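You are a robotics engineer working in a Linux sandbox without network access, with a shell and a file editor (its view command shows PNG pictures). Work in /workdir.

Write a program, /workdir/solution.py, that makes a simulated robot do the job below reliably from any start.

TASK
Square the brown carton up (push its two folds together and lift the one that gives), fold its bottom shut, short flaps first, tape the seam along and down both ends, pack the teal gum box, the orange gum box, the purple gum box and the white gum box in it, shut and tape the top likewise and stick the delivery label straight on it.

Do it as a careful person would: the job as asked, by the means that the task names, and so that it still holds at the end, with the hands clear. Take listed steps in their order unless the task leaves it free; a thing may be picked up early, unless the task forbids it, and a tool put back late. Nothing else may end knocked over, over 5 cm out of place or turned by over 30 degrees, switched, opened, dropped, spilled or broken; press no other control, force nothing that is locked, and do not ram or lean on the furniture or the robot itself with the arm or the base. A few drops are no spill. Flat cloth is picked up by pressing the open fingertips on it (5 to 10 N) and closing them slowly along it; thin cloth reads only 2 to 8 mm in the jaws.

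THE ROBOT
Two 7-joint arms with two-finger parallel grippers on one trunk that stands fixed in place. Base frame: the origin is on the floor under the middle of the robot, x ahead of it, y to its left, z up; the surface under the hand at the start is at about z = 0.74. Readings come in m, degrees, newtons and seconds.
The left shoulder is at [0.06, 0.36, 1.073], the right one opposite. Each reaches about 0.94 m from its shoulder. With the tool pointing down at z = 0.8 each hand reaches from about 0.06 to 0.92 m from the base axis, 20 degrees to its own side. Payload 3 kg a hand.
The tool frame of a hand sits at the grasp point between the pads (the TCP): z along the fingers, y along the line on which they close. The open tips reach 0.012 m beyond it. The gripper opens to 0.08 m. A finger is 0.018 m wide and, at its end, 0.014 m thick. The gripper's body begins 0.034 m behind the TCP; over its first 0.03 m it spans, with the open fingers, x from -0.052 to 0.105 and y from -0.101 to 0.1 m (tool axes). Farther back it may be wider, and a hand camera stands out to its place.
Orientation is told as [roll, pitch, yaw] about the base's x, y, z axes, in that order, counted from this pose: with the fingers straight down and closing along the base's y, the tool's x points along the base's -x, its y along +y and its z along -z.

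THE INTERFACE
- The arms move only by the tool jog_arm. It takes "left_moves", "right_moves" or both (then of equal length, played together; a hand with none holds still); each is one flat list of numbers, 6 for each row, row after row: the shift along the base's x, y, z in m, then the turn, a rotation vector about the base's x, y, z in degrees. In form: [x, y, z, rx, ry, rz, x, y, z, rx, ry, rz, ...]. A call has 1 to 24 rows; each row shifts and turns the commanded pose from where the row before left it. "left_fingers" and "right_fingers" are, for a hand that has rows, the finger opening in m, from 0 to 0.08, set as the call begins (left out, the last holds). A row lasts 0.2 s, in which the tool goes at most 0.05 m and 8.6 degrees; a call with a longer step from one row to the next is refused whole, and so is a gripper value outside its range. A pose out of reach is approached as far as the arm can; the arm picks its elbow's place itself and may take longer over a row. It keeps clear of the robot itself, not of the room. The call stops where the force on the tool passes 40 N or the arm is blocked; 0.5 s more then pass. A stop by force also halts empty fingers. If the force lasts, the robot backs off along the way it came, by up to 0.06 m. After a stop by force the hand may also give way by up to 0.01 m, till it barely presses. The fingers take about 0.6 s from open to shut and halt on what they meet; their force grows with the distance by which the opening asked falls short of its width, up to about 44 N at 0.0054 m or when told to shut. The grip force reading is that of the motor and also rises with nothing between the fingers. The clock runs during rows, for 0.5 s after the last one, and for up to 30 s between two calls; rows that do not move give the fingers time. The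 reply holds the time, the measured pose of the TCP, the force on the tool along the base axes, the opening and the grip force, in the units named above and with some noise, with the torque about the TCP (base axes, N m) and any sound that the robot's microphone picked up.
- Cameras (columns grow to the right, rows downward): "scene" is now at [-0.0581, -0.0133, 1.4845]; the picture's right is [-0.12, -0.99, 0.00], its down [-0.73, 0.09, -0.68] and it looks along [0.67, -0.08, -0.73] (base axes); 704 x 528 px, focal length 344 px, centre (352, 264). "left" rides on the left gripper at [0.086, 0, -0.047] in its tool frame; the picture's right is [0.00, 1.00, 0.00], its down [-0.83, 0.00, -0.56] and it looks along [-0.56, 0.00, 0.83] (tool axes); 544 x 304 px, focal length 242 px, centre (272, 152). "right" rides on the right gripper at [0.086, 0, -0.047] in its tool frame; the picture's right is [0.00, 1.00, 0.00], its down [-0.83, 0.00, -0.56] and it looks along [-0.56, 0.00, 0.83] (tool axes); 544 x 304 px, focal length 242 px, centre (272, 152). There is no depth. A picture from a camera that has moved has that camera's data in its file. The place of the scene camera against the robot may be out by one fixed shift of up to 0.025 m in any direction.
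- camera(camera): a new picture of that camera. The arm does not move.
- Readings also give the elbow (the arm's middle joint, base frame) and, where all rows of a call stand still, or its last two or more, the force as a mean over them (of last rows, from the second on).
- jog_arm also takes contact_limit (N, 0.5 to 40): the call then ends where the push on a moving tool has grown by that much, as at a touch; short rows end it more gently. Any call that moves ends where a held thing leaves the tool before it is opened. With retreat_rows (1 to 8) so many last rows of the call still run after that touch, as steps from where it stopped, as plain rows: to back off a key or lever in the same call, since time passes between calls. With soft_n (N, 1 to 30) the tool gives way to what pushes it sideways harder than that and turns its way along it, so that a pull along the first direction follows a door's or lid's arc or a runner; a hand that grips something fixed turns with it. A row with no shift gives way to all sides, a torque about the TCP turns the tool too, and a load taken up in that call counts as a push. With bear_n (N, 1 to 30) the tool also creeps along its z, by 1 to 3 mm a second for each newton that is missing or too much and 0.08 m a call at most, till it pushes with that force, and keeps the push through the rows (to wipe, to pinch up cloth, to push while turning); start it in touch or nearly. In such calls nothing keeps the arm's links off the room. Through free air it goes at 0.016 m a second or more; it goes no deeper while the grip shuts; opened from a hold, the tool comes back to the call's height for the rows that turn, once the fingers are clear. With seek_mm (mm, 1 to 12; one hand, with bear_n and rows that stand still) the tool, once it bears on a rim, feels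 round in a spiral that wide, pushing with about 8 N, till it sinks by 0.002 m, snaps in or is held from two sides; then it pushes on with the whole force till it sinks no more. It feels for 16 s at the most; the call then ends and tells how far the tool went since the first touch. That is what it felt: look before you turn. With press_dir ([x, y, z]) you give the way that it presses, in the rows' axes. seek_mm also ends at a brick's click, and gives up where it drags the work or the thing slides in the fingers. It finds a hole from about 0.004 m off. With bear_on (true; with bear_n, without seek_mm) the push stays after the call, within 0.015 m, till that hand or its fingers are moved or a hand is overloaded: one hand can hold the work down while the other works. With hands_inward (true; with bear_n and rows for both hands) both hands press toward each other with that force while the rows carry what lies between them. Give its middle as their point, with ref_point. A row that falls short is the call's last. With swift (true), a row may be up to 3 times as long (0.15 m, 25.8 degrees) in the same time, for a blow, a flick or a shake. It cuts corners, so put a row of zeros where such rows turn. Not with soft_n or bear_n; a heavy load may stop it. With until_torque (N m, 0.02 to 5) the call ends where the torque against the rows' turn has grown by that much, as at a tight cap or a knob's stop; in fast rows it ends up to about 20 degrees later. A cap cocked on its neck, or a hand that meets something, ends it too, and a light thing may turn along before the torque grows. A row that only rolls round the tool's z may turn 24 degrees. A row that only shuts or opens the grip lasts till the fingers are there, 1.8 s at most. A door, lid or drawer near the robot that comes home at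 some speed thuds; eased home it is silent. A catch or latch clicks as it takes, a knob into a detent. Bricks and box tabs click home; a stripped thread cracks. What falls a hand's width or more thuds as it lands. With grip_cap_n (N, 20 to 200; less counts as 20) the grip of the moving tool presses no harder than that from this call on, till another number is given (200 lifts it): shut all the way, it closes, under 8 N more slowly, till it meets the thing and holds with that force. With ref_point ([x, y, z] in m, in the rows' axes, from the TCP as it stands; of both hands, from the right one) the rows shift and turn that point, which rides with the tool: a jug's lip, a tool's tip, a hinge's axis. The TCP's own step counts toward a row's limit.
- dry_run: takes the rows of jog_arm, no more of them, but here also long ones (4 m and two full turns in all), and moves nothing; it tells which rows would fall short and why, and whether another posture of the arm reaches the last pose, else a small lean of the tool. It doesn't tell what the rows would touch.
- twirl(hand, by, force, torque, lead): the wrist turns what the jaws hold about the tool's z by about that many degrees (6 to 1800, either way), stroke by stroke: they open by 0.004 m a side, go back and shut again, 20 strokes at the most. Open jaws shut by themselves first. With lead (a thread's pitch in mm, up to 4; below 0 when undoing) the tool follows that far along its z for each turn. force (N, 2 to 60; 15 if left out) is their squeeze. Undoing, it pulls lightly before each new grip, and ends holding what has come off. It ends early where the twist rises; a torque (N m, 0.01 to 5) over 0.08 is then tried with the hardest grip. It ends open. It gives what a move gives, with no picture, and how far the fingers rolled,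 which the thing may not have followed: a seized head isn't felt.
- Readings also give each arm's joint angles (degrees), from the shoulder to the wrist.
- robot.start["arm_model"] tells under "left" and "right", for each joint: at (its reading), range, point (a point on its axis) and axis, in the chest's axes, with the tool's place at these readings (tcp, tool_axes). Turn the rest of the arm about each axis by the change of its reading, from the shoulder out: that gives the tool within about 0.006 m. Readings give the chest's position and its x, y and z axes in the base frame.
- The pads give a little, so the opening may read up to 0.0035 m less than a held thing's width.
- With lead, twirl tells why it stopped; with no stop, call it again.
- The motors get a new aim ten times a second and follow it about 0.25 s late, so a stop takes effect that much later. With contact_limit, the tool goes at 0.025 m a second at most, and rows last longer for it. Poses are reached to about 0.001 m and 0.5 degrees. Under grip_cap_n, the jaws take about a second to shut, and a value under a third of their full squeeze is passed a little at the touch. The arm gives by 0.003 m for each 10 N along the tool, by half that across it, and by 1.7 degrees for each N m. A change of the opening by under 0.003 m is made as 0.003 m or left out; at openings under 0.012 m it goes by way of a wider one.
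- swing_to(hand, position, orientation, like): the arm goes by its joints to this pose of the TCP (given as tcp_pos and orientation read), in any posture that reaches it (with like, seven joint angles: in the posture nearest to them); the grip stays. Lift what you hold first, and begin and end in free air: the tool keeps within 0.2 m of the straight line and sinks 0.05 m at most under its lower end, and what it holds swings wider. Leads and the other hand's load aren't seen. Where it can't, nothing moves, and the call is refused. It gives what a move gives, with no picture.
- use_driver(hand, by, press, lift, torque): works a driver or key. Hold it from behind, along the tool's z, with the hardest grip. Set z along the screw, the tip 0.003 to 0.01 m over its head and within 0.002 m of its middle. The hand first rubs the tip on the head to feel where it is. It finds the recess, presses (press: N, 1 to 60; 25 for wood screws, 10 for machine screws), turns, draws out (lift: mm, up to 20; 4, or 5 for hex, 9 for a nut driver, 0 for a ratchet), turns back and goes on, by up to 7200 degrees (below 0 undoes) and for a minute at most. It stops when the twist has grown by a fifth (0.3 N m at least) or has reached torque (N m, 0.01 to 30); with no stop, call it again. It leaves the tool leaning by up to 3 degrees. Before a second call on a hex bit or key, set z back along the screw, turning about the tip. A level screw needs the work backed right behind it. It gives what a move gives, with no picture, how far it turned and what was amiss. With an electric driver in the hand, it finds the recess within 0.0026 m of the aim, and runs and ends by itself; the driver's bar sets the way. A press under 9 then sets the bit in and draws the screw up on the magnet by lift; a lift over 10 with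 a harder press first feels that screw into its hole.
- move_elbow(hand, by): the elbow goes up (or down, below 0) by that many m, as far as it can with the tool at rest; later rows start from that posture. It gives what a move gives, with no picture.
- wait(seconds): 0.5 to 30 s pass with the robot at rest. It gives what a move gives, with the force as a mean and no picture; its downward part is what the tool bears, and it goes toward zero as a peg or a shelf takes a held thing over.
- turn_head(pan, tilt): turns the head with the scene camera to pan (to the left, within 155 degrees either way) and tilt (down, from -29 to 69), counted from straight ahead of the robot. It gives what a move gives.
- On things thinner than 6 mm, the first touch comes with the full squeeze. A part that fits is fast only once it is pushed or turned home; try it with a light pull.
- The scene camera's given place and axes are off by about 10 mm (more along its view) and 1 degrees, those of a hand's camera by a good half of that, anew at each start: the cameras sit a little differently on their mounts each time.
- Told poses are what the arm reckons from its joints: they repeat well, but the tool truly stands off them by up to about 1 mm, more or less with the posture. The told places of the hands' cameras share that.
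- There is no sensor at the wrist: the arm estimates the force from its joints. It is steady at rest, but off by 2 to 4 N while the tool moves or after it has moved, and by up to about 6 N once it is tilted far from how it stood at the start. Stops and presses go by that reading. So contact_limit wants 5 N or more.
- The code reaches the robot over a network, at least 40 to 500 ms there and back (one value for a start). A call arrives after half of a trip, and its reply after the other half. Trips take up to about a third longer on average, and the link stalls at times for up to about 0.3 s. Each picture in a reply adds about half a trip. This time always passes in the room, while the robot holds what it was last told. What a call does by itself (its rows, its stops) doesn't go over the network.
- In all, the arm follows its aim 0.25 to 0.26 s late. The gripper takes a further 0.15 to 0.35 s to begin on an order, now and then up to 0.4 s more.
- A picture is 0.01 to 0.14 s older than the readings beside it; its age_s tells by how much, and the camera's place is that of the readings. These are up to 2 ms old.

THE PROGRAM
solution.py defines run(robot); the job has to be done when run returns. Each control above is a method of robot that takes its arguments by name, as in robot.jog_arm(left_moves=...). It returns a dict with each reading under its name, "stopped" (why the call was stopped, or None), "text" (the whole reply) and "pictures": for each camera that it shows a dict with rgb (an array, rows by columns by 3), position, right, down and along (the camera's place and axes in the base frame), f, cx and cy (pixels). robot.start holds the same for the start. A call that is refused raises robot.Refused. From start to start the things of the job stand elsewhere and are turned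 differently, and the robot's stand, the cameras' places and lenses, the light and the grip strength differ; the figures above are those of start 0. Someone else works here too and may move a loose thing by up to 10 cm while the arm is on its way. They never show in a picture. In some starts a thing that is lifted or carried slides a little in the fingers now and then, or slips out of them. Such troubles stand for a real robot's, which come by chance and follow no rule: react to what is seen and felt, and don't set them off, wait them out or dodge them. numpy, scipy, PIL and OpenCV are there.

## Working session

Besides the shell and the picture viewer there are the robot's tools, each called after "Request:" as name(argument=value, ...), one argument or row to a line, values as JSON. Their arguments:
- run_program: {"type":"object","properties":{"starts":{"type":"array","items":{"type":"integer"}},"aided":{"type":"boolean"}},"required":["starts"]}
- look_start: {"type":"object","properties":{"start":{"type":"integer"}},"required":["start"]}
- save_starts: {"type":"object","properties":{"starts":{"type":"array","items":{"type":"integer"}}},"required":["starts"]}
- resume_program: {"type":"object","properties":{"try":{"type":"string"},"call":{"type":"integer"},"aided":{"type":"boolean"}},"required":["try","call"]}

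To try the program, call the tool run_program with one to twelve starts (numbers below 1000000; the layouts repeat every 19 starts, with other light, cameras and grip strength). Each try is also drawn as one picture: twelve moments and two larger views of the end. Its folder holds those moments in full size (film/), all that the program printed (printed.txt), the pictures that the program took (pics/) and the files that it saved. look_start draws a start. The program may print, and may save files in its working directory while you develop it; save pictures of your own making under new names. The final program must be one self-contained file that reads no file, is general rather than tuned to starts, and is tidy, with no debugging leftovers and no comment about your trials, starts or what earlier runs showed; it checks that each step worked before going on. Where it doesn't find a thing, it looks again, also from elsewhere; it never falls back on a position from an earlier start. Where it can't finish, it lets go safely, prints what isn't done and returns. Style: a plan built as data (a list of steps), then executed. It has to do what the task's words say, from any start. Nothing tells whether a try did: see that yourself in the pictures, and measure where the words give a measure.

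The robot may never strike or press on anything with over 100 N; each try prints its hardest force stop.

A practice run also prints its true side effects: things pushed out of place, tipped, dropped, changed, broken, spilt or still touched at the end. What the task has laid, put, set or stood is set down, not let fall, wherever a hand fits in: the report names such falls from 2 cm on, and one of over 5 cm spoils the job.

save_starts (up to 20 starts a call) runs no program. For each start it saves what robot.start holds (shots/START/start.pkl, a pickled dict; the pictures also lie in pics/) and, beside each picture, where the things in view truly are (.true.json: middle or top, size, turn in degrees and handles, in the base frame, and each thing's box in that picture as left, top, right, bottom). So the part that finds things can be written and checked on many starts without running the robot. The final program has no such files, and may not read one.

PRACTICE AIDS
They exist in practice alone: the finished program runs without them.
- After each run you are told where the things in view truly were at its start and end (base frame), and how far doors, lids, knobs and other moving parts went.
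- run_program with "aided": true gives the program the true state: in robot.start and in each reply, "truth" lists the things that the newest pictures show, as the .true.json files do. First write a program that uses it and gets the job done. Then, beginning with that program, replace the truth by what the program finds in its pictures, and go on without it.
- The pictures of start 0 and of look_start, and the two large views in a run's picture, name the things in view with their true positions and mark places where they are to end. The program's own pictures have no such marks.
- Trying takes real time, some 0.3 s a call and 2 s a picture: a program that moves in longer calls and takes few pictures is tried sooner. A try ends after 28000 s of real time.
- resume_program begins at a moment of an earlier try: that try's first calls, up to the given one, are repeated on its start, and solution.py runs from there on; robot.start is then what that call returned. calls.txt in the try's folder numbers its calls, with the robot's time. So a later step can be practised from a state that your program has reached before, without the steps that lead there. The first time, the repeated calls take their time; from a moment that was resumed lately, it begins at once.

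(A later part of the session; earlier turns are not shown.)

```bash
cd /workdir; cat src/p5_steps.py
```

```text
# ---------------------------------------------------------------- moving the carton

def carton_is(job, stage, *earlier, place=None):
    """Whether the carton is at this stage rather than at an earlier one, and near a place if one is given."""
    return job.sight(stage, *earlier) == stage and (place is None or close_to(job.carton, place, 0.02, 6))


def drag(job, spot, twist, goal):
    """Press the open fingers on a spot of the carton and slide it to `goal`."""
    start = job.carton
    change = vec(*(goal - start)[:2], wrap(goal[2] - start[2]))
    twist += 180 * (abs(wrap(start[2] + change[2] / 2 + twist - 58)) > 90)
    places = [start + change * (f, f, max(0, 2 * f - 1)) for f in np.arange(13) / 12]
    job.rig.slide('right', [at(placed(spot, place), down(place[2] + twist)) for place in places], 12, 0.08)
    job.carton = goal


def centre_flat(job):
    drag(job, vec(0.0625, 0, 0.009), 90, OPENING_PLACE)


def square_up(job):
    """Squeeze the two folds together, lift the right one and lead it past the upright, as the creases spring back."""
    rig = job.rig
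    middle, along, _ = bearings(job.carton)
    start = max(2, AJAR.get(job.stage, 0) - 7)

    def left(x, z, tilt=32):
        return at(middle + along * x + Z * z, lean(-along, tilt), x=-0.009)

    def right(angle, bite, out=0.0, up=0.0):
        """The right fingertips `bite` within the arc that the fold runs on."""
        fold = along * (0.093 + out) + Z * (0.0046 + up) + (0.125 - bite) * (along * cos(angle) + Z * sin(angle))
        return at(middle + fold, lean(along, 15), x=-0.009)

    def both(angles, out=0.0, up=0.0):
        knots = (40, 50, 60, 70)
        return {'left': [left(-0.089 - out, np.interp(angle, knots, (0.0054, 0.0078, 0.0096, 0.011)) + up,
                              np.interp(angle, knots, (12, 20, 27, 32))) for angle in angles],
                'right': [right(angle, np.interp(angle, (40, 50), (0.003, 0.002)), out - 0.001, up) for angle in angles]}

    rig.fly({hand: path[0] for hand, path in both([start], 0.021, 0.145).items()}, 0.05)
    if job.stage in AJAR:       # press its top down to a known height, at which the stiff creases keep it
        rig.move({'right': [right(start + 12, 0, -0.02, 0.03), right(start + 12, 0, -0.02), right(start, 0, -0.02, 0.002),
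                            right(start, 0, -0.02, 0.03)]}, 0.008)
    rig.move(both([start], 0.021, 0.033))
    rig.move(both([start], 0.021), 0.005)
    rig.move(both([start]), 0.004)
    for angles, step in (((8, 14, 20), 0.005), ((30, 40, 50, 60, 70), 0.008)):
        if start < angles[-1]:
            rig.move(both([angle for angle in angles if angle > start]), step)
    rig.move({'right': [right(76, 0.004), right(82, 0.007)]}, 0.008)
    if rig.support('right') < 7:
        rig.move({'right': [right(angle, 0) for angle in (70, 55, 40)]}, 0.008)
        raise Trouble('the fold has slipped off the fingertips')
    rig.move({'left': [left(-0.102, 0.016), left(-0.125, 0.06), left(-0.22, 0.1)]}, 0.02)
    rig.move({'right': [right(angle, np.interp(angle, (90, 130), (0.006, 0.002)))
                        for angle in (90, 100, 110, 120, 128, 134)]}, 0.008, rest=2)
    rig.dwell(6)
    rig.move({'right': [right(angle, 0.002) for angle in range(130, 85, -10)]}, 0.008, rest=2)
    rig.move({'right': right(90, -0.05)}, 0.01)
    rig.move({'left': left(-0.22, 0.25), 'right': right(90, -0.12)})


def roll_over(rig, axis, half, start, goal, first, lift, yaw, tilt=64, roll=90):
    """Hug two opposite walls at the point `start`, roll the carton about axis and set that point at `goal`."""
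    def hands(gap, done, height=0.0):
        turn = rot(Z, yaw * done) @ rot(axis, roll * done - first)
        return each(lambda side: turned(at(start + axis * side * (half + gap), lean(-axis * side, -tilt), x=0.009),
                                        start, turn, start + (goal - start) * done + Z * height))

    squeeze = -0.004
    rig.fly(hands(0.04, 0, 0.12), 0.04)
    rig.move(hands(0.025, 0), 0.02)
    rig.move(hands(squeeze, 0), 0.005, rest=2)
    swing = [hands(squeeze, f, 0.015 + lift * sin(180 * f)) for f in np.arange(13) / 12]
    rig.move({hand: [poses[hand] for poses in swing] for hand in HANDS}, 0.02, 8)
    rig.move(hands(squeeze, 1), 0.005, rest=2)
    rig.move(hands(0.026, 1), 0.01)
    rig.move(hands(0.046, 1, 0.1))
    back = rot(rot(Z, yaw) @ axis, first - roll)
    rig.move({hand: (point + Z * 0.04, back @ axes) for hand, (point, axes) in rig.aim.items()})


def stand_up(job):
    """Roll the squared carton onto its top flaps, so that its bottom is up."""
    middle, along, _ = bearings(job.carton)
    yaw = wrap(OPENING_PLACE[2] - job.carton[2])
    job.carton = OPENING_PLACE
    roll_over(job.rig, -along, 0.099, middle + Z * 0.0665, on_table(*OPENING_PLACE[:2]) + Z * 0.1115, 35, 0.03, yaw, 60)


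def turn_lengthwise(job):
    """Carry the carton by a long flap to the work place, with its seam pointing away from the robot."""
    rig = job.rig
    start = vec(*job.carton[:2], wrap(job.carton[2] - 45, 180) + 45)

    def pose(place, height=0.0):
        return placed(vec(0, HALF_WIDTH, ON_LEGS + 0.045 + height), place), frame(-Z, heading(place[2]))

    rig.fly({'left': pose(start, 0.08), 'right': ASIDE['right']}, 0.04)
    rig.move({'left': pose(start)}, 0.01)
    rig.grip('left', 0.0)
    job.carton = job.work
    rig.move({'left': pose(start, 0.02)}, 0.01)
    rig.move({'left': flight('left', pose(start, 0.02), pose(job.work, 0.02))})
    rig.move({'left': pose(job.work)}, 0.006, rest=2)
    rig.grip('left', 0.04)
    rig.rise(['left'], 0.08)


def tip_over(job, grip, goal, first, lift, roll=90):
    """Roll the carton away from the robot onto the work place; grip and goal are (ahead, up) from its middle."""
    start = vec(*job.carton[:2], wrap(job.carton[2], 180))
    job.carton = job.work
    roll_over(job.rig, heading(start[2] + 90), 0.0665, placed(vec(grip[0], 0, grip[1]), start),
              placed(vec(goal[0], 0, goal[1]), job.work), first, lift, job.work[2] - start[2], roll=roll)


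def centre_carton(job, height):
    """Hug the upright carton by the walls that face the arms and bring it back to the work place."""
    grip, yaw = height - 0.04, wrap(job.carton[2], 180)
    if abs(yaw) > 45:
        start, job.carton = on_table(*job.carton[:2]), vec(0.5, 0, 40 * np.sign(yaw))
        roll_over(job.rig, heading(yaw) * np.sign(yaw), 0.099, start + Z * grip, placed(Z * grip, job.carton),
                  0, 0, job.carton[2] - yaw, 55, roll=0)
        job.sight(job.stage)
    tip_over(job, (0, grip), (0, grip), 0, 0, roll=0)
    job.sight(job.stage)


# ---------------------------------------------------------------- flaps

def flap_point(place, out, reach, crease, angle, radius, off):
    """A point `radius` from the crease of a flap that is folded in by `angle`, and `off` outside it."""
    return (on_table(*place[:2]) + out * reach + Z * crease + radius * (Z * cos(angle) - out * sin(angle))
            + off * (out * cos(angle) + Z * sin(angle)))


def fold_short(job, height, ends, cameras, sway, angle):
    """Push both short flaps in with the inner fingers and hold them there, so that they stay down."""
    rig = job.rig

    def pose(side, angle, gap=0.0):
        out, camera = ends * side, cameras[side]
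        tilt = np.interp(angle, (135, 153), (12, 0))
        axes = rot(np.cross(camera, Z), sway) @ frame(-Z * cos(tilt) - out * sin(tilt), camera)
        radius = np.interp(angle, (15, 75, 90, 153), (0.045, 0.038, 0.024, 0.03))
        point = flap_point(job.carton, out, HALF_LENGTH + gap, height - BOARD, angle, radius, 0.002)
        return at(point, axes, y=-np.sign(axes[:, 1] @ out) * (0.054 if angle < 78 else 0.04))

    angles = [*range(0, angle - 4, 15), angle]
    rig.fly(each(lambda side: raised(pose(side, 0, 0.025), 0.06)), 0.08)
    rig.move(each(lambda side: pose(side, 0, 0.025)), 0.015)
    rig.move(each(lambda side: [pose(side, a) for a in angles]), 0.008, rest=2)
    rig.dwell(7)
    rig.move(each(lambda side: [pose(side, a) for a in angles[-2:4:-1]]), 0.006)
    rig.move(each(lambda side: raised(pose(side, 60), 0.03)), 0.01)
    rig.rise(HANDS, 0.07)


def fold_bottom_short(job):
    left_end = heading(wrap(job.carton[2] - 90, 180) + 90)
    near_side = np.cross(Z, left_end)
    fold_short(job, ON_LEGS, left_end, {1: near_side, -1: near_side}, 14, 153)


def fold_top_short(job):
    _, along, across = bearings(job.carton)
    fold_short(job, UPRIGHT, along, {1: across, -1: -across}, 0, 106)


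def long_flap_pose(place, height, side, angle, gap=0.0):
    """A hand that bears from outside on the long flap on its side, which is folded in by `angle`."""
    out = heading(place[2] + 90) * side
    tilt = np.interp(angle, (-75, 0), (65, 40))
    radius = np.interp(angle, (15, 45, 60, 75), (0.045, 0.042, 0.03, 0.028))
    point = flap_point(place, out, HALF_WIDTH + gap, height, angle, radius, 0.002)
    return at(point, lean(out, tilt), x=-0.009 if angle < 90 - tilt else 0.009)


def release_long(rig, pose):
    rig.dwell(7)
    rig.move(each(lambda side: [pose(side, 75), pose(side, 60), pose(side, 40, 0.01)]), 0.008)
    rig.rise(HANDS, 0.1)


def fold_bottom_long(job):
    rig, pose = job.rig, partial(long_flap_pose, job.carton, ON_LEGS)
    rig.fly(each(lambda side: raised(pose(side, 0, 0.04), 0.09)), 0.05)
    rig.move(each(lambda side: pose(side, 0, 0.02)), 0.015)
    rig.move(each(lambda side: [pose(side, angle) for angle in (*range(0, 80, 15), 92)]), 0.008, rest=2)
    release_long(rig, pose)


def fold_top_long(job):
    """The left hand holds the short flaps down until the right long flap lies on them, then folds its own."""
    rig, pose = job.rig, partial(long_flap_pose, job.carton, UPRIGHT)
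    middle, _, across = bearings(job.carton)
    hold = at(middle + across * 0.04 + Z * UPRIGHT, lean(across, 5))
    angles = (*range(-75, 80, 15), 96)
    rig.fly({'right': raised(pose(-1, -75, 0.05), 0.12)}, 0.06)
    rig.fly({'left': raised(hold, 0.1)}, 0.08)
    rig.move({'left': raised(hold, 0.045), 'right': pose(-1, -75, 0.05)}, 0.02)
    rig.move({'right': pose(-1, -75)}, 0.015)
    rig.move({'left': raised(hold, -0.006)}, 0.008, rest=2)
    rig.move({'right': [pose(-1, angle) for angle in angles]}, 0.008, rest=2)
    rig.move({'left': raised(hold, 0.1)})
    rig.fly({'left': raised(pose(1, -75, 0.05), 0.12)}, 0.06)
    rig.move({'left': [pose(1, -75, 0.05), pose(1, -75)]}, 0.02)
    rig.move({'left': [pose(1, angle) for angle in angles]}, 0.008, rest=2)
    release_long(rig, pose)


def spread_flaps(job):
    """Bend the long flaps outwards, to make room for the hand."""
    rig = job.rig

    def pose(side, angle, gap=0.0):
        out = heading(job.carton[2] + 90) * side
        return at(flap_point(job.carton, out, HALF_WIDTH, UPRIGHT, -angle, 0.045, -0.002 - gap), lean(out, 22), x=0.009)

    rig.fly(each(lambda side: raised(pose(side, 0, 0.016), 0.07)), 0.05)
    rig.move(each(lambda side: pose(side, 0, 0.016)), 0.015)
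    rig.move(each(lambda side: [pose(side, angle) for angle in (*range(0, 95, 15), 100)]), 0.008, rest=2)
    rig.dwell(5)
    rig.move(each(lambda side: [pose(side, angle) for angle in (80, 60, 40)]), 0.01)
    rig.rise(HANDS, 0.1)


# ---------------------------------------------------------------- tape

ROLLER = GUN_ROLLER * (-1, 1, 1)        # in the frame of the hand that holds the gun
TURNING_PLACE = vec(0.51, -0.25, -60)


def gun_grasp(place, back=0.0, turn=0):
    return placed(vec(-back, 0, GUN_SIZE[2] / 2), place), down(place[2] + turn)


def gun_from_above(job, place, upside_down=False, turn=0):
    """The exact place of the gun, or None if it does not lie about there and that way up."""
    job.rig.fly({'right': at_height(gun_grasp(place, -0.12 if turn else 0, turn), CRUISE), 'left': HOME['left']}, 0.06)
    match, place, _ = fit_gun([job.rig.look('right')], place, upside_down, 0.02)
    return place if match > 0.6 else None


def turn_gun_over(rig):
    """Pass the gun to the left hand, which takes it from its other side and lays it down."""
    giver = vec(0.55, -0.3, TABLE + 0.32), frame(Y, Z)
    taker = giver[0] - Z * 0.025, frame(-Y, Z)
    rig.rise(['right'], 0.2)
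    rig.fly({'right': giver})
    rig.fly({'left': drawn_back(taker, 0.08)}, 0.06)
    rig.move({'left': taker}, 0.01, rest=1)
    rig.grip('left', 0.0)
    if not rig.holds('left', HANDLE):
        raise Trouble('the left hand has not got the gun')
    rig.grip('right', 0.06)
    rig.move({'right': drawn_back(giver, 0.1)}, 0.02)
    rig.fly({'right': (vec(0.4, -0.62, 1.12), down(0))})
    rig.fly({'left': raised(gun_grasp(TURNING_PLACE), 0.2)})
    set_down(rig, 'left', gun_grasp(TURNING_PLACE), HANDLE, 0.06)
    rig.climb('left')


def carry_gun(job, place, pose, goal):
    """Carry the gun low if its way is clear, and else over everything."""
    outline = (placed(patch((-0.11, 0.2), (-0.08, 0.08), 0), place) - pose[0]) @ pose[1]
    low_way = flight('right', raised(pose, 0.05), raised(goal, 0.05))[:-1]
    room = min(room_around(job, outline @ axes.T + point, job.obstacles()) for point, axes in low_way)
    height = 0.05 if room > 0 else 0.27
    job.rig.move({'right': raised(pose, height)}, 0.03)
    job.rig.fly({'right': raised(goal, height)})
    set_down(job.rig, 'right', goal, HANDLE, 0.06)
    job.rig.climb('right')


def shift_gun(job, place, upside_down):
    """Bring the gun a step nearer to lying in its place, the right side up."""
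    goal, back = (TURNING_PLACE, 0.025) if upside_down else (job.gun_home, 0)
    turns = [turn for turn in (0, 180)
             if all(within_reach('right', gun_grasp(spot, back, turn)) for spot in (place, goal))
             and clearance(job, gun_grasp(place, back, turn), 0.06, job.obstacles()) > 0.006]
    if not turns:
        roll = placed(GUN_ROLL * (1, -1 if upside_down else 1, 1), place)
        way = bearing(on_table(0.5, -0.35) - roll)
        draw_out(job, vec(*roll[:2], 0), (0.03, 0.03, GUN_SIZE[2]), job.obstacles(), (way - 30, way, way + 30))
        return
    place = gun_from_above(job, place, upside_down, turns[0])
    if place is not None:
        pose = raised(gun_grasp(place, back, turns[0]), -0.004 * upside_down)
        descend_and_grip(job.rig, 'right', pose, HANDLE)
        if upside_down and not turns[0]:
            turn_gun_over(job.rig)
        else:
            carry_gun(job, place, pose, gun_grasp(goal, back, turns[0]))


def lay_gun_flat(job, middle, way):
    """Take the gun as it stands or leans, and set it down aslant on the open bench, so that it sinks on a side."""
    rig, yaw, handle_up = job.rig, bearing(way), way[2] < -0.3
    grip = middle - way * 0.03 * handle_up - Z * 0.006
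    grip[2] = max(grip[2], TABLE + 0.022)
    poses = {turn: (grip, rot(heading(yaw + 90), 15 if handle_up else -25) @ down(yaw + turn)) for turn in (0, 180)}
    turns = [turn for turn, pose in poses.items() if within_reach('right', pose)]
    if not turns:
        raise Trouble('no hand can get at the tape gun')
    turn = max(turns, key=lambda turn: min(clearance(job, poses[turn], 0.08, job.obstacles()), 0.01))
    point, axes = gun_grasp(TURNING_PLACE, turn=turn)
    aslant = point + Z * 0.025, rot(heading(TURNING_PLACE[2]), -40) @ axes
    rig.hover('right', raised(poses[turn], 0.1), 0.08)
    descend_and_grip(rig, 'right', poses[turn])
    rig.rise(['right'], 0.24, 0.02)
    rig.fly({'right': raised(aslant, 0.26)})
    rig.move({'right': raised(aslant, 0.15)}, 0.02)
    rig.move({'right': aslant}, 0.005, touch=8)
    rig.grip('right', 0.08)
    rig.move({'right': drawn_back(rig.aim['right'], 0.12)}, 0.015)
    rig.climb('right')


def recover_gun(job):
    """Look for the gun and move it, until it lies in its place."""
    for _ in range(8):
        for views in job.scan():
            found = find_gun(views)
            if found:
                break
        job.rig.go_home()
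        if found is None:
            lay_gun_flat(job, *job.seek('tape gun', find_handle, views))
        elif found[1] or not close_to(found[0], job.gun_home, 0.02, 10):
            shift_gun(job, *found)
        else:
            job.gun_away = False
            return
    raise Trouble('the tape gun is not back in its place')


def gun_rest(job):
    """Where the gun is held just off the bench, clear of the things at the back."""
    return shifted(gun_grasp(job.gun_home), Z * 0.07 - X * 0.12)


def take_gun(job):
    place = gun_from_above(job, job.gun_home)
    if place is None:
        job.gun_home, job.gun_away = job.seek('tape gun', find_gun)
        raise Trouble('the tape gun was not where it should be')
    descend_and_grip(job.rig, 'right', gun_grasp(place), HANDLE)
    job.gun_away = True
    job.rig.move({'right': [raised(gun_grasp(place), 0.05), gun_rest(job)]}, 0.03)


def return_gun(job):
    job.rig.fly({'right': gun_rest(job)}, tip=ROLLER)
    set_down(job.rig, 'right', gun_grasp(job.gun_home), HANDLE, 0.06)
    job.rig.climb('right')
    job.gun_away = gun_from_above(job, job.gun_home) is None


def lay_tape(job, height):
    """Run the gun up the far end, along the seam and down the near end, and tip it there to cut."""
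    rig = job.rig
    middle, along, across = bearings(job.carton)
    top = middle + Z * (height + BOARD / 2)

    def gun(s, z, tilt):
        """The roller `s` from the middle towards the robot and `z` over the top, the handle leaning the same way."""
        return at(top - along * s + Z * z, frame(across, rot(across, -tilt) @ Z), *ROLLER)

    def run_gun(points, step=0.006):
        rig.move({'right': [gun(*point) for point in points]}, step, 5, rest=2)

    def twist():
        return rig.torque('right') @ across

    near_hold = at(top - along * 0.07, lean(-along, 10), x=-0.009)
    side_hold = at(top + along * 0.045 + across * 0.048, lean(across, 30), x=-0.009)
    far_hold = at(top + along * 0.075, down(job.carton[2]))
    rig.fly({'left': raised(near_hold, 0.12)}, 0.058)
    rig.move({'left': raised(near_hold, 0.06)})
    rig.move({'left': raised(near_hold, -0.005)}, 0.006, rest=2)

    rig.fly({'right': shifted(gun(-0.1, -0.02, -4), -across * 0.24)}, tip=ROLLER)
    rig.move({'right': [shifted(gun(-0.135, -0.048, -4), -across * 0.12), gun(-0.135, -0.048, -4)]}, 0.03)
    wall = rig.feel('right', lambda s: gun(s, -0.048, -4), -0.12, -0.09, lambda: -twist(), 0.6, 140) + 0.0015
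    run_gun([(wall + 0.002, -0.048, -4), (wall + 0.005, -0.003, -4), (wall - 0.002, 0.018, -4), (wall + 0.016, 0.018, -4)])
    z = -rig.press('right', gun(wall + 0.016, 0, -4), -0.018, 0.01, 10, 0.003)
    run_gun([(wall + 0.049, z, -4)])
    rig.move({'left': [raised(near_hold, 0.08), shifted(near_hold, Z * 0.08 + across * 0.17)]})
    run_gun([(wall + 0.134, z, 8)], 0.01)

    rig.fly({'left': raised(side_hold, 0.05)}, 0.06)
    rig.press('left', side_hold, -0.008, 0.02, 18, 0.008)
    run_gun([(wall + 0.199, z, 5)], 0.008)
    run_gun([(wall + 0.21, z, 5), (wall + 0.222, z - 0.006, 8)], 0.004)
    run_gun([(wall + 0.222, z - 0.012, tilt) for tilt in range(12, 48, 5)])
    rig.move({'left': [raised(side_hold, 0.04), raised(far_hold, 0.04)]})
    rig.press('left', far_hold, -0.006, 0.02, 20, 0.008)
    end = -rig.feel('right', lambda s: gun(-s, z - 0.02, 47), -wall - 0.22, -wall - 0.189, twist, 0.42, 100) - 0.002
    run_gun([(end, z - 0.02, 47), (end - 0.003, z - 0.03, 47), (end - 0.003, z - 0.06, 47)])
    run_gun([(end, z - 0.06, 40), (end + 0.0034, z - 0.06, 32)])
    run_gun([(end + 0.025, z - 0.06, 34)])
    rig.move({'left': raised(far_hold, 0.08), 'right': shifted(gun(end + 0.03, -0.02, 25), -across * 0.125)})
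    rig.fly({'left': HOME['left'], 'right': shifted(gun(0.0, -0.01, 10), -across * 0.24)})


def tape_seam(job, height):
    rig = job.rig
    if job.gun_away:
        recover_gun(job)
        job.sight(job.stage)
    if not close_to(job.carton, job.work, 0.025, 7):
        centre_carton(job, height)
    take_gun(job)
    try:
        lay_tape(job, height)
    except Trouble:
        if rig.holds('right'):
            rig.rise(HANDS, 0.15, 0.02)
            rig.fly({'left': HOME['left'], 'right': shifted(rig.aim['right'], -Y * 0.25)})
        raise
    finally:
        if rig.holds('right'):
            return_gun(job)


def is_taped(job, height, stage, earlier):
    """Whether the flaps lie flat, with tape along the seam and down both ends."""
    if not carton_is(job, stage, earlier):
        return False
    middle, along, across = bearings(job.carton)
    top, yaw = middle + Z * height, job.carton[2]
    job.rig.fly({'left': camera_pose(middle + along * 0.22 + across * 0.08 + Z * 0.37, top + along * 0.1, yaw - 150),
                 'right': camera_pose(top - along * 0.24 - across * 0.14 + Z * 0.18, top - along * 0.1, yaw + 45)})
    far, near = (job.rig.look(hand) for hand in HANDS)
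    strip, down_the_end = (-0.01, 0.01), (height - 0.03, height - 0.012)
    parts = [(job.views + [far], patch((x, x + 0.04), strip, height)) for x in (-0.085, -0.02, 0.045)]
    parts += [([view], patch(x, strip, down_the_end)) for view, x in ((far, 0.1), (near, -0.1))]
    return min(coverage(views, 'tape', placed(points, job.carton)) for views, points in parts) > 0.5


# ---------------------------------------------------------------- label

ELBOW_OUT = [-31, 22, 66, 126, -104, 48, 28]     # keeps the left wrist bent while the fingers point ahead


def flat_hand(along, dip):
    """Tool axes with the fingers pointing along and `dip` downwards, one above the other."""
    return frame(along * cos(dip) - Z * sin(dip), np.cross(Z, along))


def label_station(job):
    return vec(0.52, min(-0.1, job.label[1] - 0.2), job.work[2])


def make_way(job):
    drag(job, Z * (UPRIGHT + BOARD / 2), 0, label_station(job))


def peel_label(job):
    rig = job.rig
    middle, along, _ = bearings(job.label)
    rig.fly({'right': ASIDE['right'],
             'left': camera_pose(middle - along * 0.2 + Z * 0.27, middle + Z * LABEL_HEIGHT, job.label[2])})
    job.label = job.seek('label', find_label, [rig.look('left')])
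    middle, along, _ = bearings(job.label)
    hinge = middle + along * (LABEL_TAB - 0.04) + Z * LABEL_HEIGHT
    axes = flat_hand(along, 35)
    around = at(hinge - along * 0.012 + Z * 0.008, axes, y=0.01 * np.sign(axes[2, 1]))
    pinch = at(hinge, axes, z=0.026)
    rig.fly({'left': HOME['left']})
    rig.swing('left', (vec(0.62, 0.08, 1.02), flat_hand(heading(10), 35)), ELBOW_OUT)
    rig.fly({'left': shifted(around, Z * 0.14 - along * 0.06)}, 0.02)
    rig.move({'left': shifted(around, -along * 0.04)}, 0.015)
    rig.move({'left': around}, 0.008, rest=2)
    rig.move({'left': pinch}, 0.003, jaws=0.0, rest=5)
    rig.move({'left': [shifted(pinch, Z * back / 2 - along * back) for back in (0.01, 0.03, 0.09)]}, 0.005)
    rig.rise(['left'], 0.12)


def stick_label(job):
    """Lay the label beside the seam, far end first, let go of its tab and press it on."""
    rig = job.rig
    peel_label(job)
    middle, along, across = bearings(job.carton)
    centre = middle + across * 0.033 + Z * (UPRIGHT + BOARD / 2)

    def pose(slope, height=0.0, back=0.0):
        hinge = centre + along * 0.04 + LABEL_PANEL * (Z * sin(slope) - along * cos(slope))
        return at(hinge + Z * height, flat_hand(along, 58 - 0.44 * slope), z=0.027 + back)

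    rig.fly({'left': pose(45, 0.08)})
    rig.move({'left': pose(45, 0.01)}, 0.02)
    rig.move({'left': [pose(slope) for slope in (45, 35, 25, 15, 7)] + [pose(0, 0.0005)]}, 0.005, rest=2)
    rig.move({'left': pose(0, 0.001)}, jaws=0.013, rest=4)
    rig.move({'left': pose(0, 0.001, 0.02)}, 0.005)
    rig.move({'left': pose(0, 0.05, 0.05)}, 0.01)
    press_label(job, centre)


def press_label(job, centre):
    rig, along = job.rig, heading(job.carton[2])
    spots = [at(centre + along * s, down(job.carton[2])) for s in (0.01, 0.03, -0.01, -0.03)]
    rig.fly({'left': raised(spots[0], 0.06)}, 0.018)
    for spot in spots:
        rig.move({'left': raised(spot, 0.02)}, 0.015)
        rig.press('left', spot, -0.008, 0.015, 10)
        rig.move({'left': raised(spot, 0.02)}, 0.006)
    rig.rise(['left'], 0.15)


def is_labelled(job):
    job.sight('sealed')
    for spot in blobs(job.views, 'white', UPRIGHT, 0.05):
        if (abs(unplaced(spot, job.carton)[:2]) < (HALF_LENGTH, HALF_WIDTH)).all():
            place, match = label(UPRIGHT + BOARD / 2).search(job.views, vec(*spot[:2], 0), 0.025, 90, 0.005)
            return match > 0.5 and abs(wrap(place[2] - job.carton[2], 90)) < 8
    return False
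```

```bash
cd /workdir/dev; cat build.py dbg.py S o5.py x5.py; cat ed.py vv.py
```

```text
"""build.py final | dev [first last [run_dir]] [extra.py]"""
import sys,glob,zlib,base64
src=''.join(open(f).read() for f in sorted(glob.glob('/workdir/src/p*.py')))
a=[x for x in sys.argv[1:] if not x.endswith('.py')]
if a[0]!='final':
    first,last=(int(a[1]),int(a[2])) if len(a)>1 else (0,99); res=None
    if len(a)>3:
        import pickle; raw=open('/workdir/runs/%s/state_%d.pkl'%(a[3],first),'rb').read(); res=base64.b64encode(zlib.compress(raw)).decode(); print('resume at call',pickle.loads(raw)['calls'])
    src+='\nFIRST, LAST, RESUME = %d, %d, %r\n'%(first,last,res)+open('/workdir/dev/dbg.py').read()
    for x in sys.argv[1:]:
        if x.endswith('.py'): src+=open('/workdir/dev/'+x).read()
open('/workdir/solution.py','w').write(src); compile(src,'solution.py','exec'); print(len(src.split('\n')),'lines')


# ================= development add-on (never in the final program)
import pickle, time, traceback, zlib, base64
np.set_printoptions(precision=1, suppress=True, linewidth=200)
class DBG: calls = 0; truth = {}; tag = ''; t = 0; job = None; fmax = 0; last = []
def log(*a):
    with open('log.txt', 'a') as f: print('%d|%.0f' % (DBG.calls, DBG.t), *a, file=f)
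class Spy:
    def __init__(s, r): s.r = r; s.start = r.start; s.Refused = r.Refused
    def __getattr__(s, n):
        def f(**k):
            DBG.calls += 1
            try: r = getattr(s.r, n)(**k)
            except s.Refused as e: log('REFUSED', n, str(e)[:200]); raise
            DBG.t = r.get('time', DBG.t)
            if n == 'camera':
                DBG.last = r.get('truth') or []
                for t in DBG.last:
                    o = DBG.truth.get(t['name'])
                    if o and ('gum' in t['name'] or 'gun' in t['name']) and 'centre' in t:
                        d = np.subtract(t['centre'], o['centre']) * 1e3
                        if np.linalg.norm(d) > 3 and t['centre'][2] < .775 and o['centre'][2] < .775 and (np.linalg.norm(d) < 130 or t['tilt'] or np.hypot(*(SLOTS[:, :2] - t['centre'][:2]).T).min() > .006): log('   moved', t['name'], d, '->', t['centre'], t['yaw'], t['tilt'])
                    if 'gun' in t['name'] and t['centre'][2] > .8:
                        P, A = DBG.job.rig.pose('right'); log('   gun in hand', (np.array(t['centre']) - P) @ A * 1e3, (np.array(t['handles'][0]) - P) @ A * 1e3, t['tilt'])
                    DBG.truth[t['name']] = t
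            else:
                for l in r['text'].split('\n'):
                    if 'out of reach' in l or 'sound' in l: log('  !', l[:160])
                if r.get('stopped'): log('  stop:', r['stopped'][:90])
                with open('trace.txt', 'a') as g:
                    print(DBG.calls, '%.0f' % DBG.t, n[:3], *['| %s %s F%s T%s w%.1f g%.0f j6=%d' % (h[0], np.int32(np.round(np.array(r[h + '_tcp_pos']) * 1e3)).tolist(), np.int32(np.round(r[h + '_contact_force'])).tolist(), np.round(r[h + '_wrist_torque'], 1).tolist(), r[h + '_opening'] * 1e3, r[h + '_grasp_force'], r[h + '_joint angles'][5]) for h in HANDS], file=g)
                for h in HANDS:
                    if np.linalg.norm(r[h + '_contact_force']) > 30: log('  force', h, np.round(r[h + '_contact_force']))
            return r
        return f
_look = Rig.look
def look(s, hand):
    v = _look(s, hand)
    pic = dict(png=cv2.imencode('.png', v.rgb)[1], f=v.f, cx=v.middle[0] + .5, cy=v.middle[1] + .5, position=v.told[0], right=v.told[1][:, 0], down=v.told[1][:, 1], along=v.told[1][:, 2])
    with open('views.pkl', 'ab') as f: pickle.dump(dict(call=DBG.calls, tag=DBG.tag, pic=pic, hand=hand, tool=s.pose(hand), opening=s.opening(hand), mount=s.mounts[hand], truth=DBG.last, carton=DBG.job.carton), f)
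    return v
Rig.look = look
def tline():
    s = []
    for n, t in DBG.truth.items():
        if n == 'brown carton': s.append('C%s y%s t%s' % (t.get('centre'), t.get('yaw'), t.get('tilt')))
        elif 'carton' in n and 'now' in t and (abs(t['now']) > 2): s.append('%s=%.0f' % (''.join(w[0] for w in n.split()[2:]), t['now']))
    return ' '.join(sorted(s))
_search = Shape.search
FITS = []
def search(s, views, near, reach, turn, stride=0.008):
    r = _search(s, views, near, reach, turn, stride); FITS.append((next((k for k, v in STAGES.items() if v is s), None), reach, r)); return r
Shape.search = search
_sight = Job.sight
def sight(s, *st):
    FITS.clear()
    try: return _sight(s, *st)
    finally:
        log('   sight', *['%s%s %.2f %s' % (n, '*' * (re > .05), m, np.round(p * (1e3, 1e3, 1), 1).tolist() if n == s.stage else '') for n, re, (p, m) in FITS[:6] if n], '|', tline())
Job.sight = sight
_seek = Job.seek
def seek(s, what, find, views=()):
    m = s.rig.moves; r = _seek(s, what, find, views)
    if find is not find_handle and (what != 'carton' or s.ground is None):
        p = r[0] if isinstance(r, tuple) else r; t = next((t for n, t in DBG.truth.items() if n == what or n in ('red ' + what, 'delivery ' + what, 'brown ' + what)), None); e = ''
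        if t and 'centre' in t:
            c = placed(vec(-.045, -.0186, 0), (*t['centre'][:2], t['yaw'])) if 'gun' in what else t['centre']
            e = 'err %s tilt %s' % (vec((p[0] - c[0]) * 1e3, (p[1] - c[1]) * 1e3, wrap(p[2] - t['yaw'], 90)), t.get('tilt'))
        log('   seek', what, np.round(p * (1e3, 1e3, 1)).astype(int).tolist(), e, 'SCAN' * (m != s.rig.moves), r[1] if isinstance(r, tuple) and r[1] and r[1] != BOX_RESTS[0] else '')
    return r
Job.seek = seek
_fg = find_gun
def find_gun(views):
    r = _fg(views)
    if r and DBG.job.ground is not None: log('   gun at', np.round(r[0] * (1e3, 1e3, 1)).astype(int).tolist(), r[1], len(views))
    return r
_lgf = lay_gun_flat
def lay_gun_flat(job, middle, way):
    t = DBG.truth.get('red tape gun', {}); log('   DROP handle', np.round(middle * 1e3), np.round(way * 100), t.get('handles'), t.get('yaw'), t.get('tilt')); _lgf(job, middle, way)
_init = Job.__init__
KEYS = ('stage', 'carton', 'boxes', 'packed', 'gun', 'gun_home', 'label', 'ground', 'work')
def init(s, robot):
    _init(s, robot); DBG.job = s
    if RESUME:
        st = pickle.loads(zlib.decompress(base64.b64decode(RESUME))); s.rig.mounts = st.pop('mounts'); DBG.calls = st.pop('calls'); s.__dict__.update(st)
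Job.__init__ = init
_carry = carry_out
def carry_out(job, step, troubles):
    k = PLAN0.index(step); DBG.tag = k
    st = {n: v for n, v in job.__dict__.items() if n not in ('rig', 'views', 'viewed_at')}; st.update(mounts=job.rig.mounts, calls=DBG.calls)
    pickle.dump(st, open('state_%d.pkl' % k, 'wb')); log('== %d %s' % (k, step.name))
    def act(job):
        try: step.act(job)
        except troubles as e: log('TROUBLE', e); raise
    return _carry(job, step._replace(act=act), troubles)
PLAN0 = list(PLAN); PLAN[:] = PLAN[FIRST:LAST]
_run = run
def run(robot):
    t0 = time.process_time()
    try: _run(Spy(robot))
    except Exception: log(traceback.format_exc()); print('CRASH')
    log('END cpu %.0f' % (time.process_time() - t0))
    for n, t in DBG.truth.items():
        if 'gum' in n or 'label' in n or 'tape' in n: log('   ', n, {k: v for k, v in t.items() if k not in ('name', 'box', 'size')})
#!/bin/bash
# summary of the last batch (or $1): only unusual lines
cd /workdir/runs; n=${1:-$(ls | tail -1 | cut -c1-3)}; date +%T
for d in ${n}_*; do echo "## $d"; grep -E "TROUBLE|REFUSED|SCAN|force |moved|!|\*|Trace|Error|END|LABEL|DROP" $d/log.txt | sed -E 's/; the commanded.*//; s/, /,/g; s/ \| C\[.*//' | cut -c1-${2:-150}; done
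__name__='x'; exec(open('o2.py').read())
F,J=setup(1); J.stage='bottom shut'; J.carton=J.work; J.boxes={}
for m,w in (((.816,.018,.824),(-.83,-.55,-.12)),((.824,-.016,.779),(-.41,-.81,.41)),((.383,-.194,.775),(.86,-.35,.38)),((.721,-.231,.904),(-.7,.05,-.72)),((.6,-.4,.775),(0,.9,.38)),((.6,-.3,.9),(.7,0,-.7))):
    J.rig.go_home()
    try: lay_gun_flat(J,vec(*m),unit(w))
    except Trouble as e: print(e)
    J.rig.go_home(); F.report('flat')
for c in ((.515,.141,63),(.5,.05,-70),(.5,.1,90),(.5,.1,40),(.56,-.05,-40)):
    J.carton=vec(*c)
    try: centre_carton(J,ON_LEGS)
    except Trouble as e: print(e)
    F.report(str(c))
for st in ('flat','9 degrees open','37 degrees open','65 degrees open'):
    J.stage=st; J.carton=OPENING_PLACE; J.rig.support=lambda h:10; square_up(J); J.rig.go_home(); F.report(st)
def droptest(job):
    rig = job.rig; job.tested = True
    rng = np.random.default_rng(int(abs(job.label[0]) * 1e6) % 100000); height = ON_LEGS if job.stage == 'bottom shut' else UPRIGHT
    for k in range(NDROPS):
        try:
            take_gun(job)
            middle, along, across = bearings(job.carton); top = middle + Z * (height + BOARD / 2)
            gun = lambda s, z, tilt: at(top - along * s + Z * z, frame(across, rot(across, -tilt) @ Z), *ROLLER)
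            goal = shifted(gun(-0.1, -0.02, -4), -across * 0.24)
            path = flight('right', rig.aim['right'], goal, ROLLER) + [shifted(gun(-0.135, -0.048, -4), -across * 0.12)]
            n = int(rng.integers(2, 7)); log('DROP', k, n)
            rig.move({'right': path[:n]}, 0.049, 8.5)
            rig.move({'right': flight('right', path[n - 1], path[n], ROLLER)[1]}, 0.049, 8.5, jaws=0.08, rest=3)
        except Trouble as e: log('TROUBLE', e)
        rig.let_go()
        for attempt in range(3):
            try:
                job.sight(job.stage)
                recover_gun(job); job.sight(job.stage)
                if not close_to(job.carton, job.work, 0.025, 7):
                    log('DROP recentre'); centre_carton(job, height)
                log('DROP recovered'); break
            except (Trouble, rig.robot.Refused) as e:
                log('TROUBLE', e); rig.let_go()
        else: return
NDROPS = 4
PLAN.append(Step('drop test', droptest, lambda job: hasattr(job, 'tested'))); PLAN0.append(PLAN[-1])
PLAN.append(PLAN0[8]); PLAN.append(PLAN0[9])
def sub(f,a,b):
    f='/workdir/src/'+f; p=open(f).read(); assert p.count(a)==1,(f,a,p.count(a)); open(f,'w').write(p.replace(a,b))
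def fn(f,name,new):
    """replace the top-level def/class or method `name` by new text"""
    import re
    f='/workdir/src/'+f; p=open(f).read()
    m=re.search(r'^( *)(def|class) %s\b'%name,p,re.M); ind=m.group(1)
    e=re.search(r'\n\n+(?= {0,%d}[^ \n])|\n+\Z'%len(ind),p[m.end():]); end=m.end()+e.start()
    open(f,'w').write(p[:m.start()]+new.strip('\n')+p[end:] if new.strip() else p[:m.start()]+p[m.end()+e.end():])
import glob,pickle,time,sys
for f in sorted(glob.glob('/workdir/src/p*.py')): exec(open(f).read())
from sv import tile
np.set_printoptions(precision=2,suppress=True,linewidth=170)
def records(run):
    out=[]
    with open('/workdir/runs/%s/views.pkl'%run,'rb') as f:
        while True:
            try: out.append(pickle.load(f))
            except EOFError: return out
def mk(r):
    p=dict(r['pic']); p['rgb']=cv2.imdecode(p['png'],1); v=View(p,r['hand'],r['tool'],r['opening'],r['mount']); v.rec=r; v.T={t['name']:t for t in r['truth']}; return v
def get(run,*calls):
    R={r['call']:r for r in records(run)}; return [mk(R[c]) for c in calls]
def draw(v,sh,place,scale=1):
    im=cv2.resize(v.rgb,None,fx=scale,fy=scale,interpolation=cv2.INTER_CUBIC); m=sh.seen_from(v,place)
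    P=placed(sh.points[m],place); a=v.agreement(P[None],sh.tangents[m]@rot(Z,place[2]).T,'plain')[0]
    for p,q in zip(v.pixels(P),a): cv2.circle(im,tuple(np.int32(np.round((p+.5)*scale-.5)).tolist()),1,(0,255,0) if q>.3 else (0,0,255) if q>0 else (255,0,0),-1)
    return im
```

```bash
cd /workdir/dev; cat o2.py; cat fake.py | head -120
```

```text
import sys,glob,pickle,time
for f in sorted(glob.glob('/workdir/src/p*.py')): exec(open(f).read())
import fake; from fake import Fake; from lay import things; from sv import load
CAL=pickle.load(open('cal.pkl','rb'))
Fake.dry=None
_sw=Fake.swing_to
def feel(s,hand,pose,start,limit,sense,goal,stiffness,stride=0.004):
    s.move({hand:pose(start)}); x=start+0.016 if limit<0 else (start+limit)/2; s.move({hand:pose(x)}); return x
Rig.feel=feel; Rig.holds=lambda s,h,width=None: True; Rig.look=lambda s,h: None
Job.sight=lambda s,*st: (s.rig.go_home(),st[0])[1]
def seek_box(s,c,views=()):
    if s.pending is not None: s.boxes[c]=(s.pending,BOX_RESTS[0]); s.pending=None
Job.seek_box=seek_box; Job.check_box=lambda s,c,h: None
Job.seek=lambda s,what,find,views=(): s.gun if 'gun' in what else s.label
find_gun=lambda v: J.gun; fit_gun=lambda v,p,u,r:(1,p,u)
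coverage=lambda *a: 1
Rig.free_hands=lambda s: list(HANDS)
_do=draw_out
def draw_out(job,place,size,things,*w):
    print('   DRAW',place); job.pending=place-(.08,0,0); _do(job,place,size,things,*w)
def setup(s):
    global J
    T=things(s)
    if s<10: D,T2=load(s); T={**T2,**T}
    F=Fake(); J=Job(F); J.pending=None
    pl=lambda n,o=0: vec(*T[n]['centre'][:2],wrap(T[n]['yaw']+o))
    J.carton=pl('brown carton') if s!=9 else vec(.66,-.1,151); J.label=pl('delivery label',90)
    g=pl('red tape gun') if 'red tape gun' in T else vec(.66,-.46,0); J.gun_home=vec(*placed(vec(-.045,-.0186,0),g)[:2],g[2]); J.gun=J.gun_home,False
    J.boxes={c:(pl(c+' gum box',90),BOX_RESTS[0]) for c in COLOURS if c+' gum box' in T}
    J.work[0]=np.clip(J.label[0]-0.235,0.515,0.53)
    if s<10: J.ground=standing_ground([View(D[h+str(k)][0],h,D[h+str(k)][1],.08,CAL[s][h]) for h in HANDS for k in range(4)],J.boxes.values(),J.label)
    else:
        loc=unplaced(GRID,J.label); tk=(abs(loc[...,0]-.04)<.055)&(abs(loc[...,1])<.06); tk|=(GRID[...,0]>max(.76,J.label[0]+.02))&(GRID[...,1]>J.label[1]-.5); tk=np.maximum.accumulate(tk,axis=0)
        J.ground=CELL*(ndimage.distance_transform_edt(~tk)-ndimage.distance_transform_edt(tk))
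    def obst(P):
        d=ndimage.map_coordinates(J.ground,((P-GRID[0,0])[:,:2]/CELL).T,order=1,mode='nearest'); z=P[:,2]-TABLE
        leaf=P[:,1]<J.label[1]-.06; h=np.where(leaf,np.minimum(-2.7*d,.265),.08); h=np.where(d<0,h,0)
        a=np.where(d>0,np.maximum(d,z-.08*~leaf-0*leaf),np.where(leaf&(h<.265),(z-h)/2.9,z-h))
        return np.where(P[:,1]<J.label[1]-.5,1,a)
    F.obst=obst
    return F,J
if __name__=='__main__':
    which=[int(x) for x in sys.argv[2].split(',')]
    for s in eval(sys.argv[1]):
        F,J=setup(s); print('== start',s); J.rig.go_home()
        for k in which:
            st=PLAN[k]
            if k==0:
                for _ in J.scan(): pass
            else:
                if k==3: J.carton=OPENING_PLACE
                if k>6 and k!=22: J.carton=J.work
                if k==22: J.carton=label_station(J)
                if k in (4,5,6): J.carton=OPENING_PLACE
                try: st.act(J)
                except Trouble as e: print('TROUBLE',e)
            if k in(8,19): st.done(J)
            if 13<=k<=16: J.packed[COLOURS[k-13]]=lower_stack(J)[0]
            J.rig.go_home(); F.report('%d %s'%(k,st.name[:13]))
import numpy as np, pickle
from kin import Arm
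from scipy.spatial.transform import Rotation as Rot
from scipy.spatial.distance import cdist
R0 = np.diag([-1.0, 1.0, -1.0])
def boxpts(x, y, z, d=0.012):
    g = [np.linspace(a, b, max(2, int((b-a)/d)+1)) for a, b in (x, y, z)]
    P = np.stack(np.meshgrid(*g, indexing='ij'), -1).reshape(-1, 3)
    return P[(np.isclose(P, [x[0], y[0], z[0]]) | np.isclose(P, [x[1], y[1], z[1]])).any(1)]
th = np.linspace(0, 2*np.pi, 16, endpoint=False)
BODY = np.vstack([boxpts((-.02,.02),(-.1,.1),(-.1,-.034)), boxpts((-.052,-.03),(-.016,.016),(-.08,-.046)), boxpts((.075,.107),(-.016,.016),(-.083,-.05))] + [np.c_[.044*np.cos(th), .044*np.sin(th), 0*th - h] for h in (.11,.13,.15,.17)])
def capsule(P):
    return np.vstack([P[3] + (P[4]-P[3])*f for f in np.linspace(0, 1, 12)] + [P[4] + (P[6] + (P[6]-P[6])*0 - P[4])*0.0] )
class Fake:
    class Refused(Exception): pass
    def __init__(s):
        s.a = {h: Arm(h) for h in ('left', 'right')}; s.cmd = {h: (a.tcp.copy(), a.R.copy()) for h, a in s.a.items()}; s.w = dict(left=.08, right=.08)
        s.start = s.reply(); s.obst = None; s.reset()
    def swing_to(s, hand, position, orientation, like):
        a = s.a[hand]; a.q = np.radians(like); s.cmd[hand] = (np.array(position), Rot.from_euler('xyz', orientation, degrees=True).as_matrix() @ R0); a.solve(*s.cmd[hand], 40, np.radians(like)); return s.reply()
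    def wait(s, **k): return s.reply()
    def reset(s): s.st = dict(sl=999, sr=999, err=0, tab=9, aa=9, ob=9, ml=np.full(7, 999.), mr=np.full(7, 999.))
    def reply(s):
        r = dict(stopped=None, text='', time=0)
        for h, (p, R) in s.cmd.items():
            r[h+'_tcp_pos'] = p; r[h+'_orientation'] = Rot.from_matrix(R @ R0.T).as_euler('xyz', degrees=True); r[h+'_contact_force'] = np.zeros(3); r[h+'_opening'] = s.w[h]
            r[h+'_wrist_torque'] = np.zeros(3); r[h+'_joint angles'] = np.degrees(s.a[h].q); r[h+'_grasp_force'] = 0
        return r
    def check(s):
        pts = {}; sph = {}
        for h, a in s.a.items():
            p, R = s.cmd[h]; e = a.solve(p, R, 6); s.st['err'] = max(s.st['err'], e[0], e[1])
            s.st['m'+h[0]] = np.minimum(s.st['m'+h[0]], np.degrees(np.minimum(a.q - a.lo, a.hi - a.q)))
            s.st['s'+h[0]] = min(s.st['s'+h[0]], np.degrees(a.q[5])); pts[h] = p + BODY @ R.T; P = a.P; top = p - R[:, 2]*0.207
            sph[h] = np.vstack([P[3] + (P[4]-P[3])*f for f in np.linspace(0, 1, 12)] + [top, top - R[:, 2]*0.03])
            s.st['tab'] = min(s.st['tab'], pts[h][:, 2].min() - .74, sph[h][:, 2].min() - .06 - .74)
            if s.obst: s.st['ob'] = min(s.st['ob'], s.obst(pts[h]).min(), s.obst(sph[h]).min() - .06)
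        s.st['aa'] = min(s.st['aa'], cdist(pts['left'], pts['right']).min(), cdist(pts['left'], sph['right']).min()-.06, cdist(sph['left'], pts['right']).min()-.06, cdist(sph['left'], sph['right']).min()-.12)
    def jog_arm(s, left_moves=None, right_moves=None, left_fingers=None, right_fingers=None, **kw):
        mv = {h: np.reshape(m, (-1, 6)) for h, m in (('left', left_moves), ('right', right_moves)) if m is not None}
        for i in range(len(next(iter(mv.values())))):
            for h, m in mv.items():
                p, R = s.cmd[h]; s.cmd[h] = (p + m[i, :3], Rot.from_rotvec(m[i, 3:], degrees=True).as_matrix() @ R)
            if any(np.any(m[i]) for m in mv.values()): s.check()
        return s.reply()
    def report(s, tag=''):
        t = s.st; f = lambda m: 'j%d:%d' % (m.argmin()+1, m.min())
        print('%-16s err %3.0f tab %4.0f arms %4.0f obst %4.0f | L %s j6 %d | R %s j6 %d' % (tag, t['err'], t['tab']*1e3, t['aa']*1e3, min(999, t['ob']*1e3), f(t['ml']), t['sl'], f(t['mr']), t['sr'])); s.reset()
def boxsdf(c, R, half):
    def f(P):
        q = np.abs((P - c) @ R) - half; return np.linalg.norm(np.maximum(q, 0), axis=1) + np.minimum(q.max(1), 0)
    return f
```

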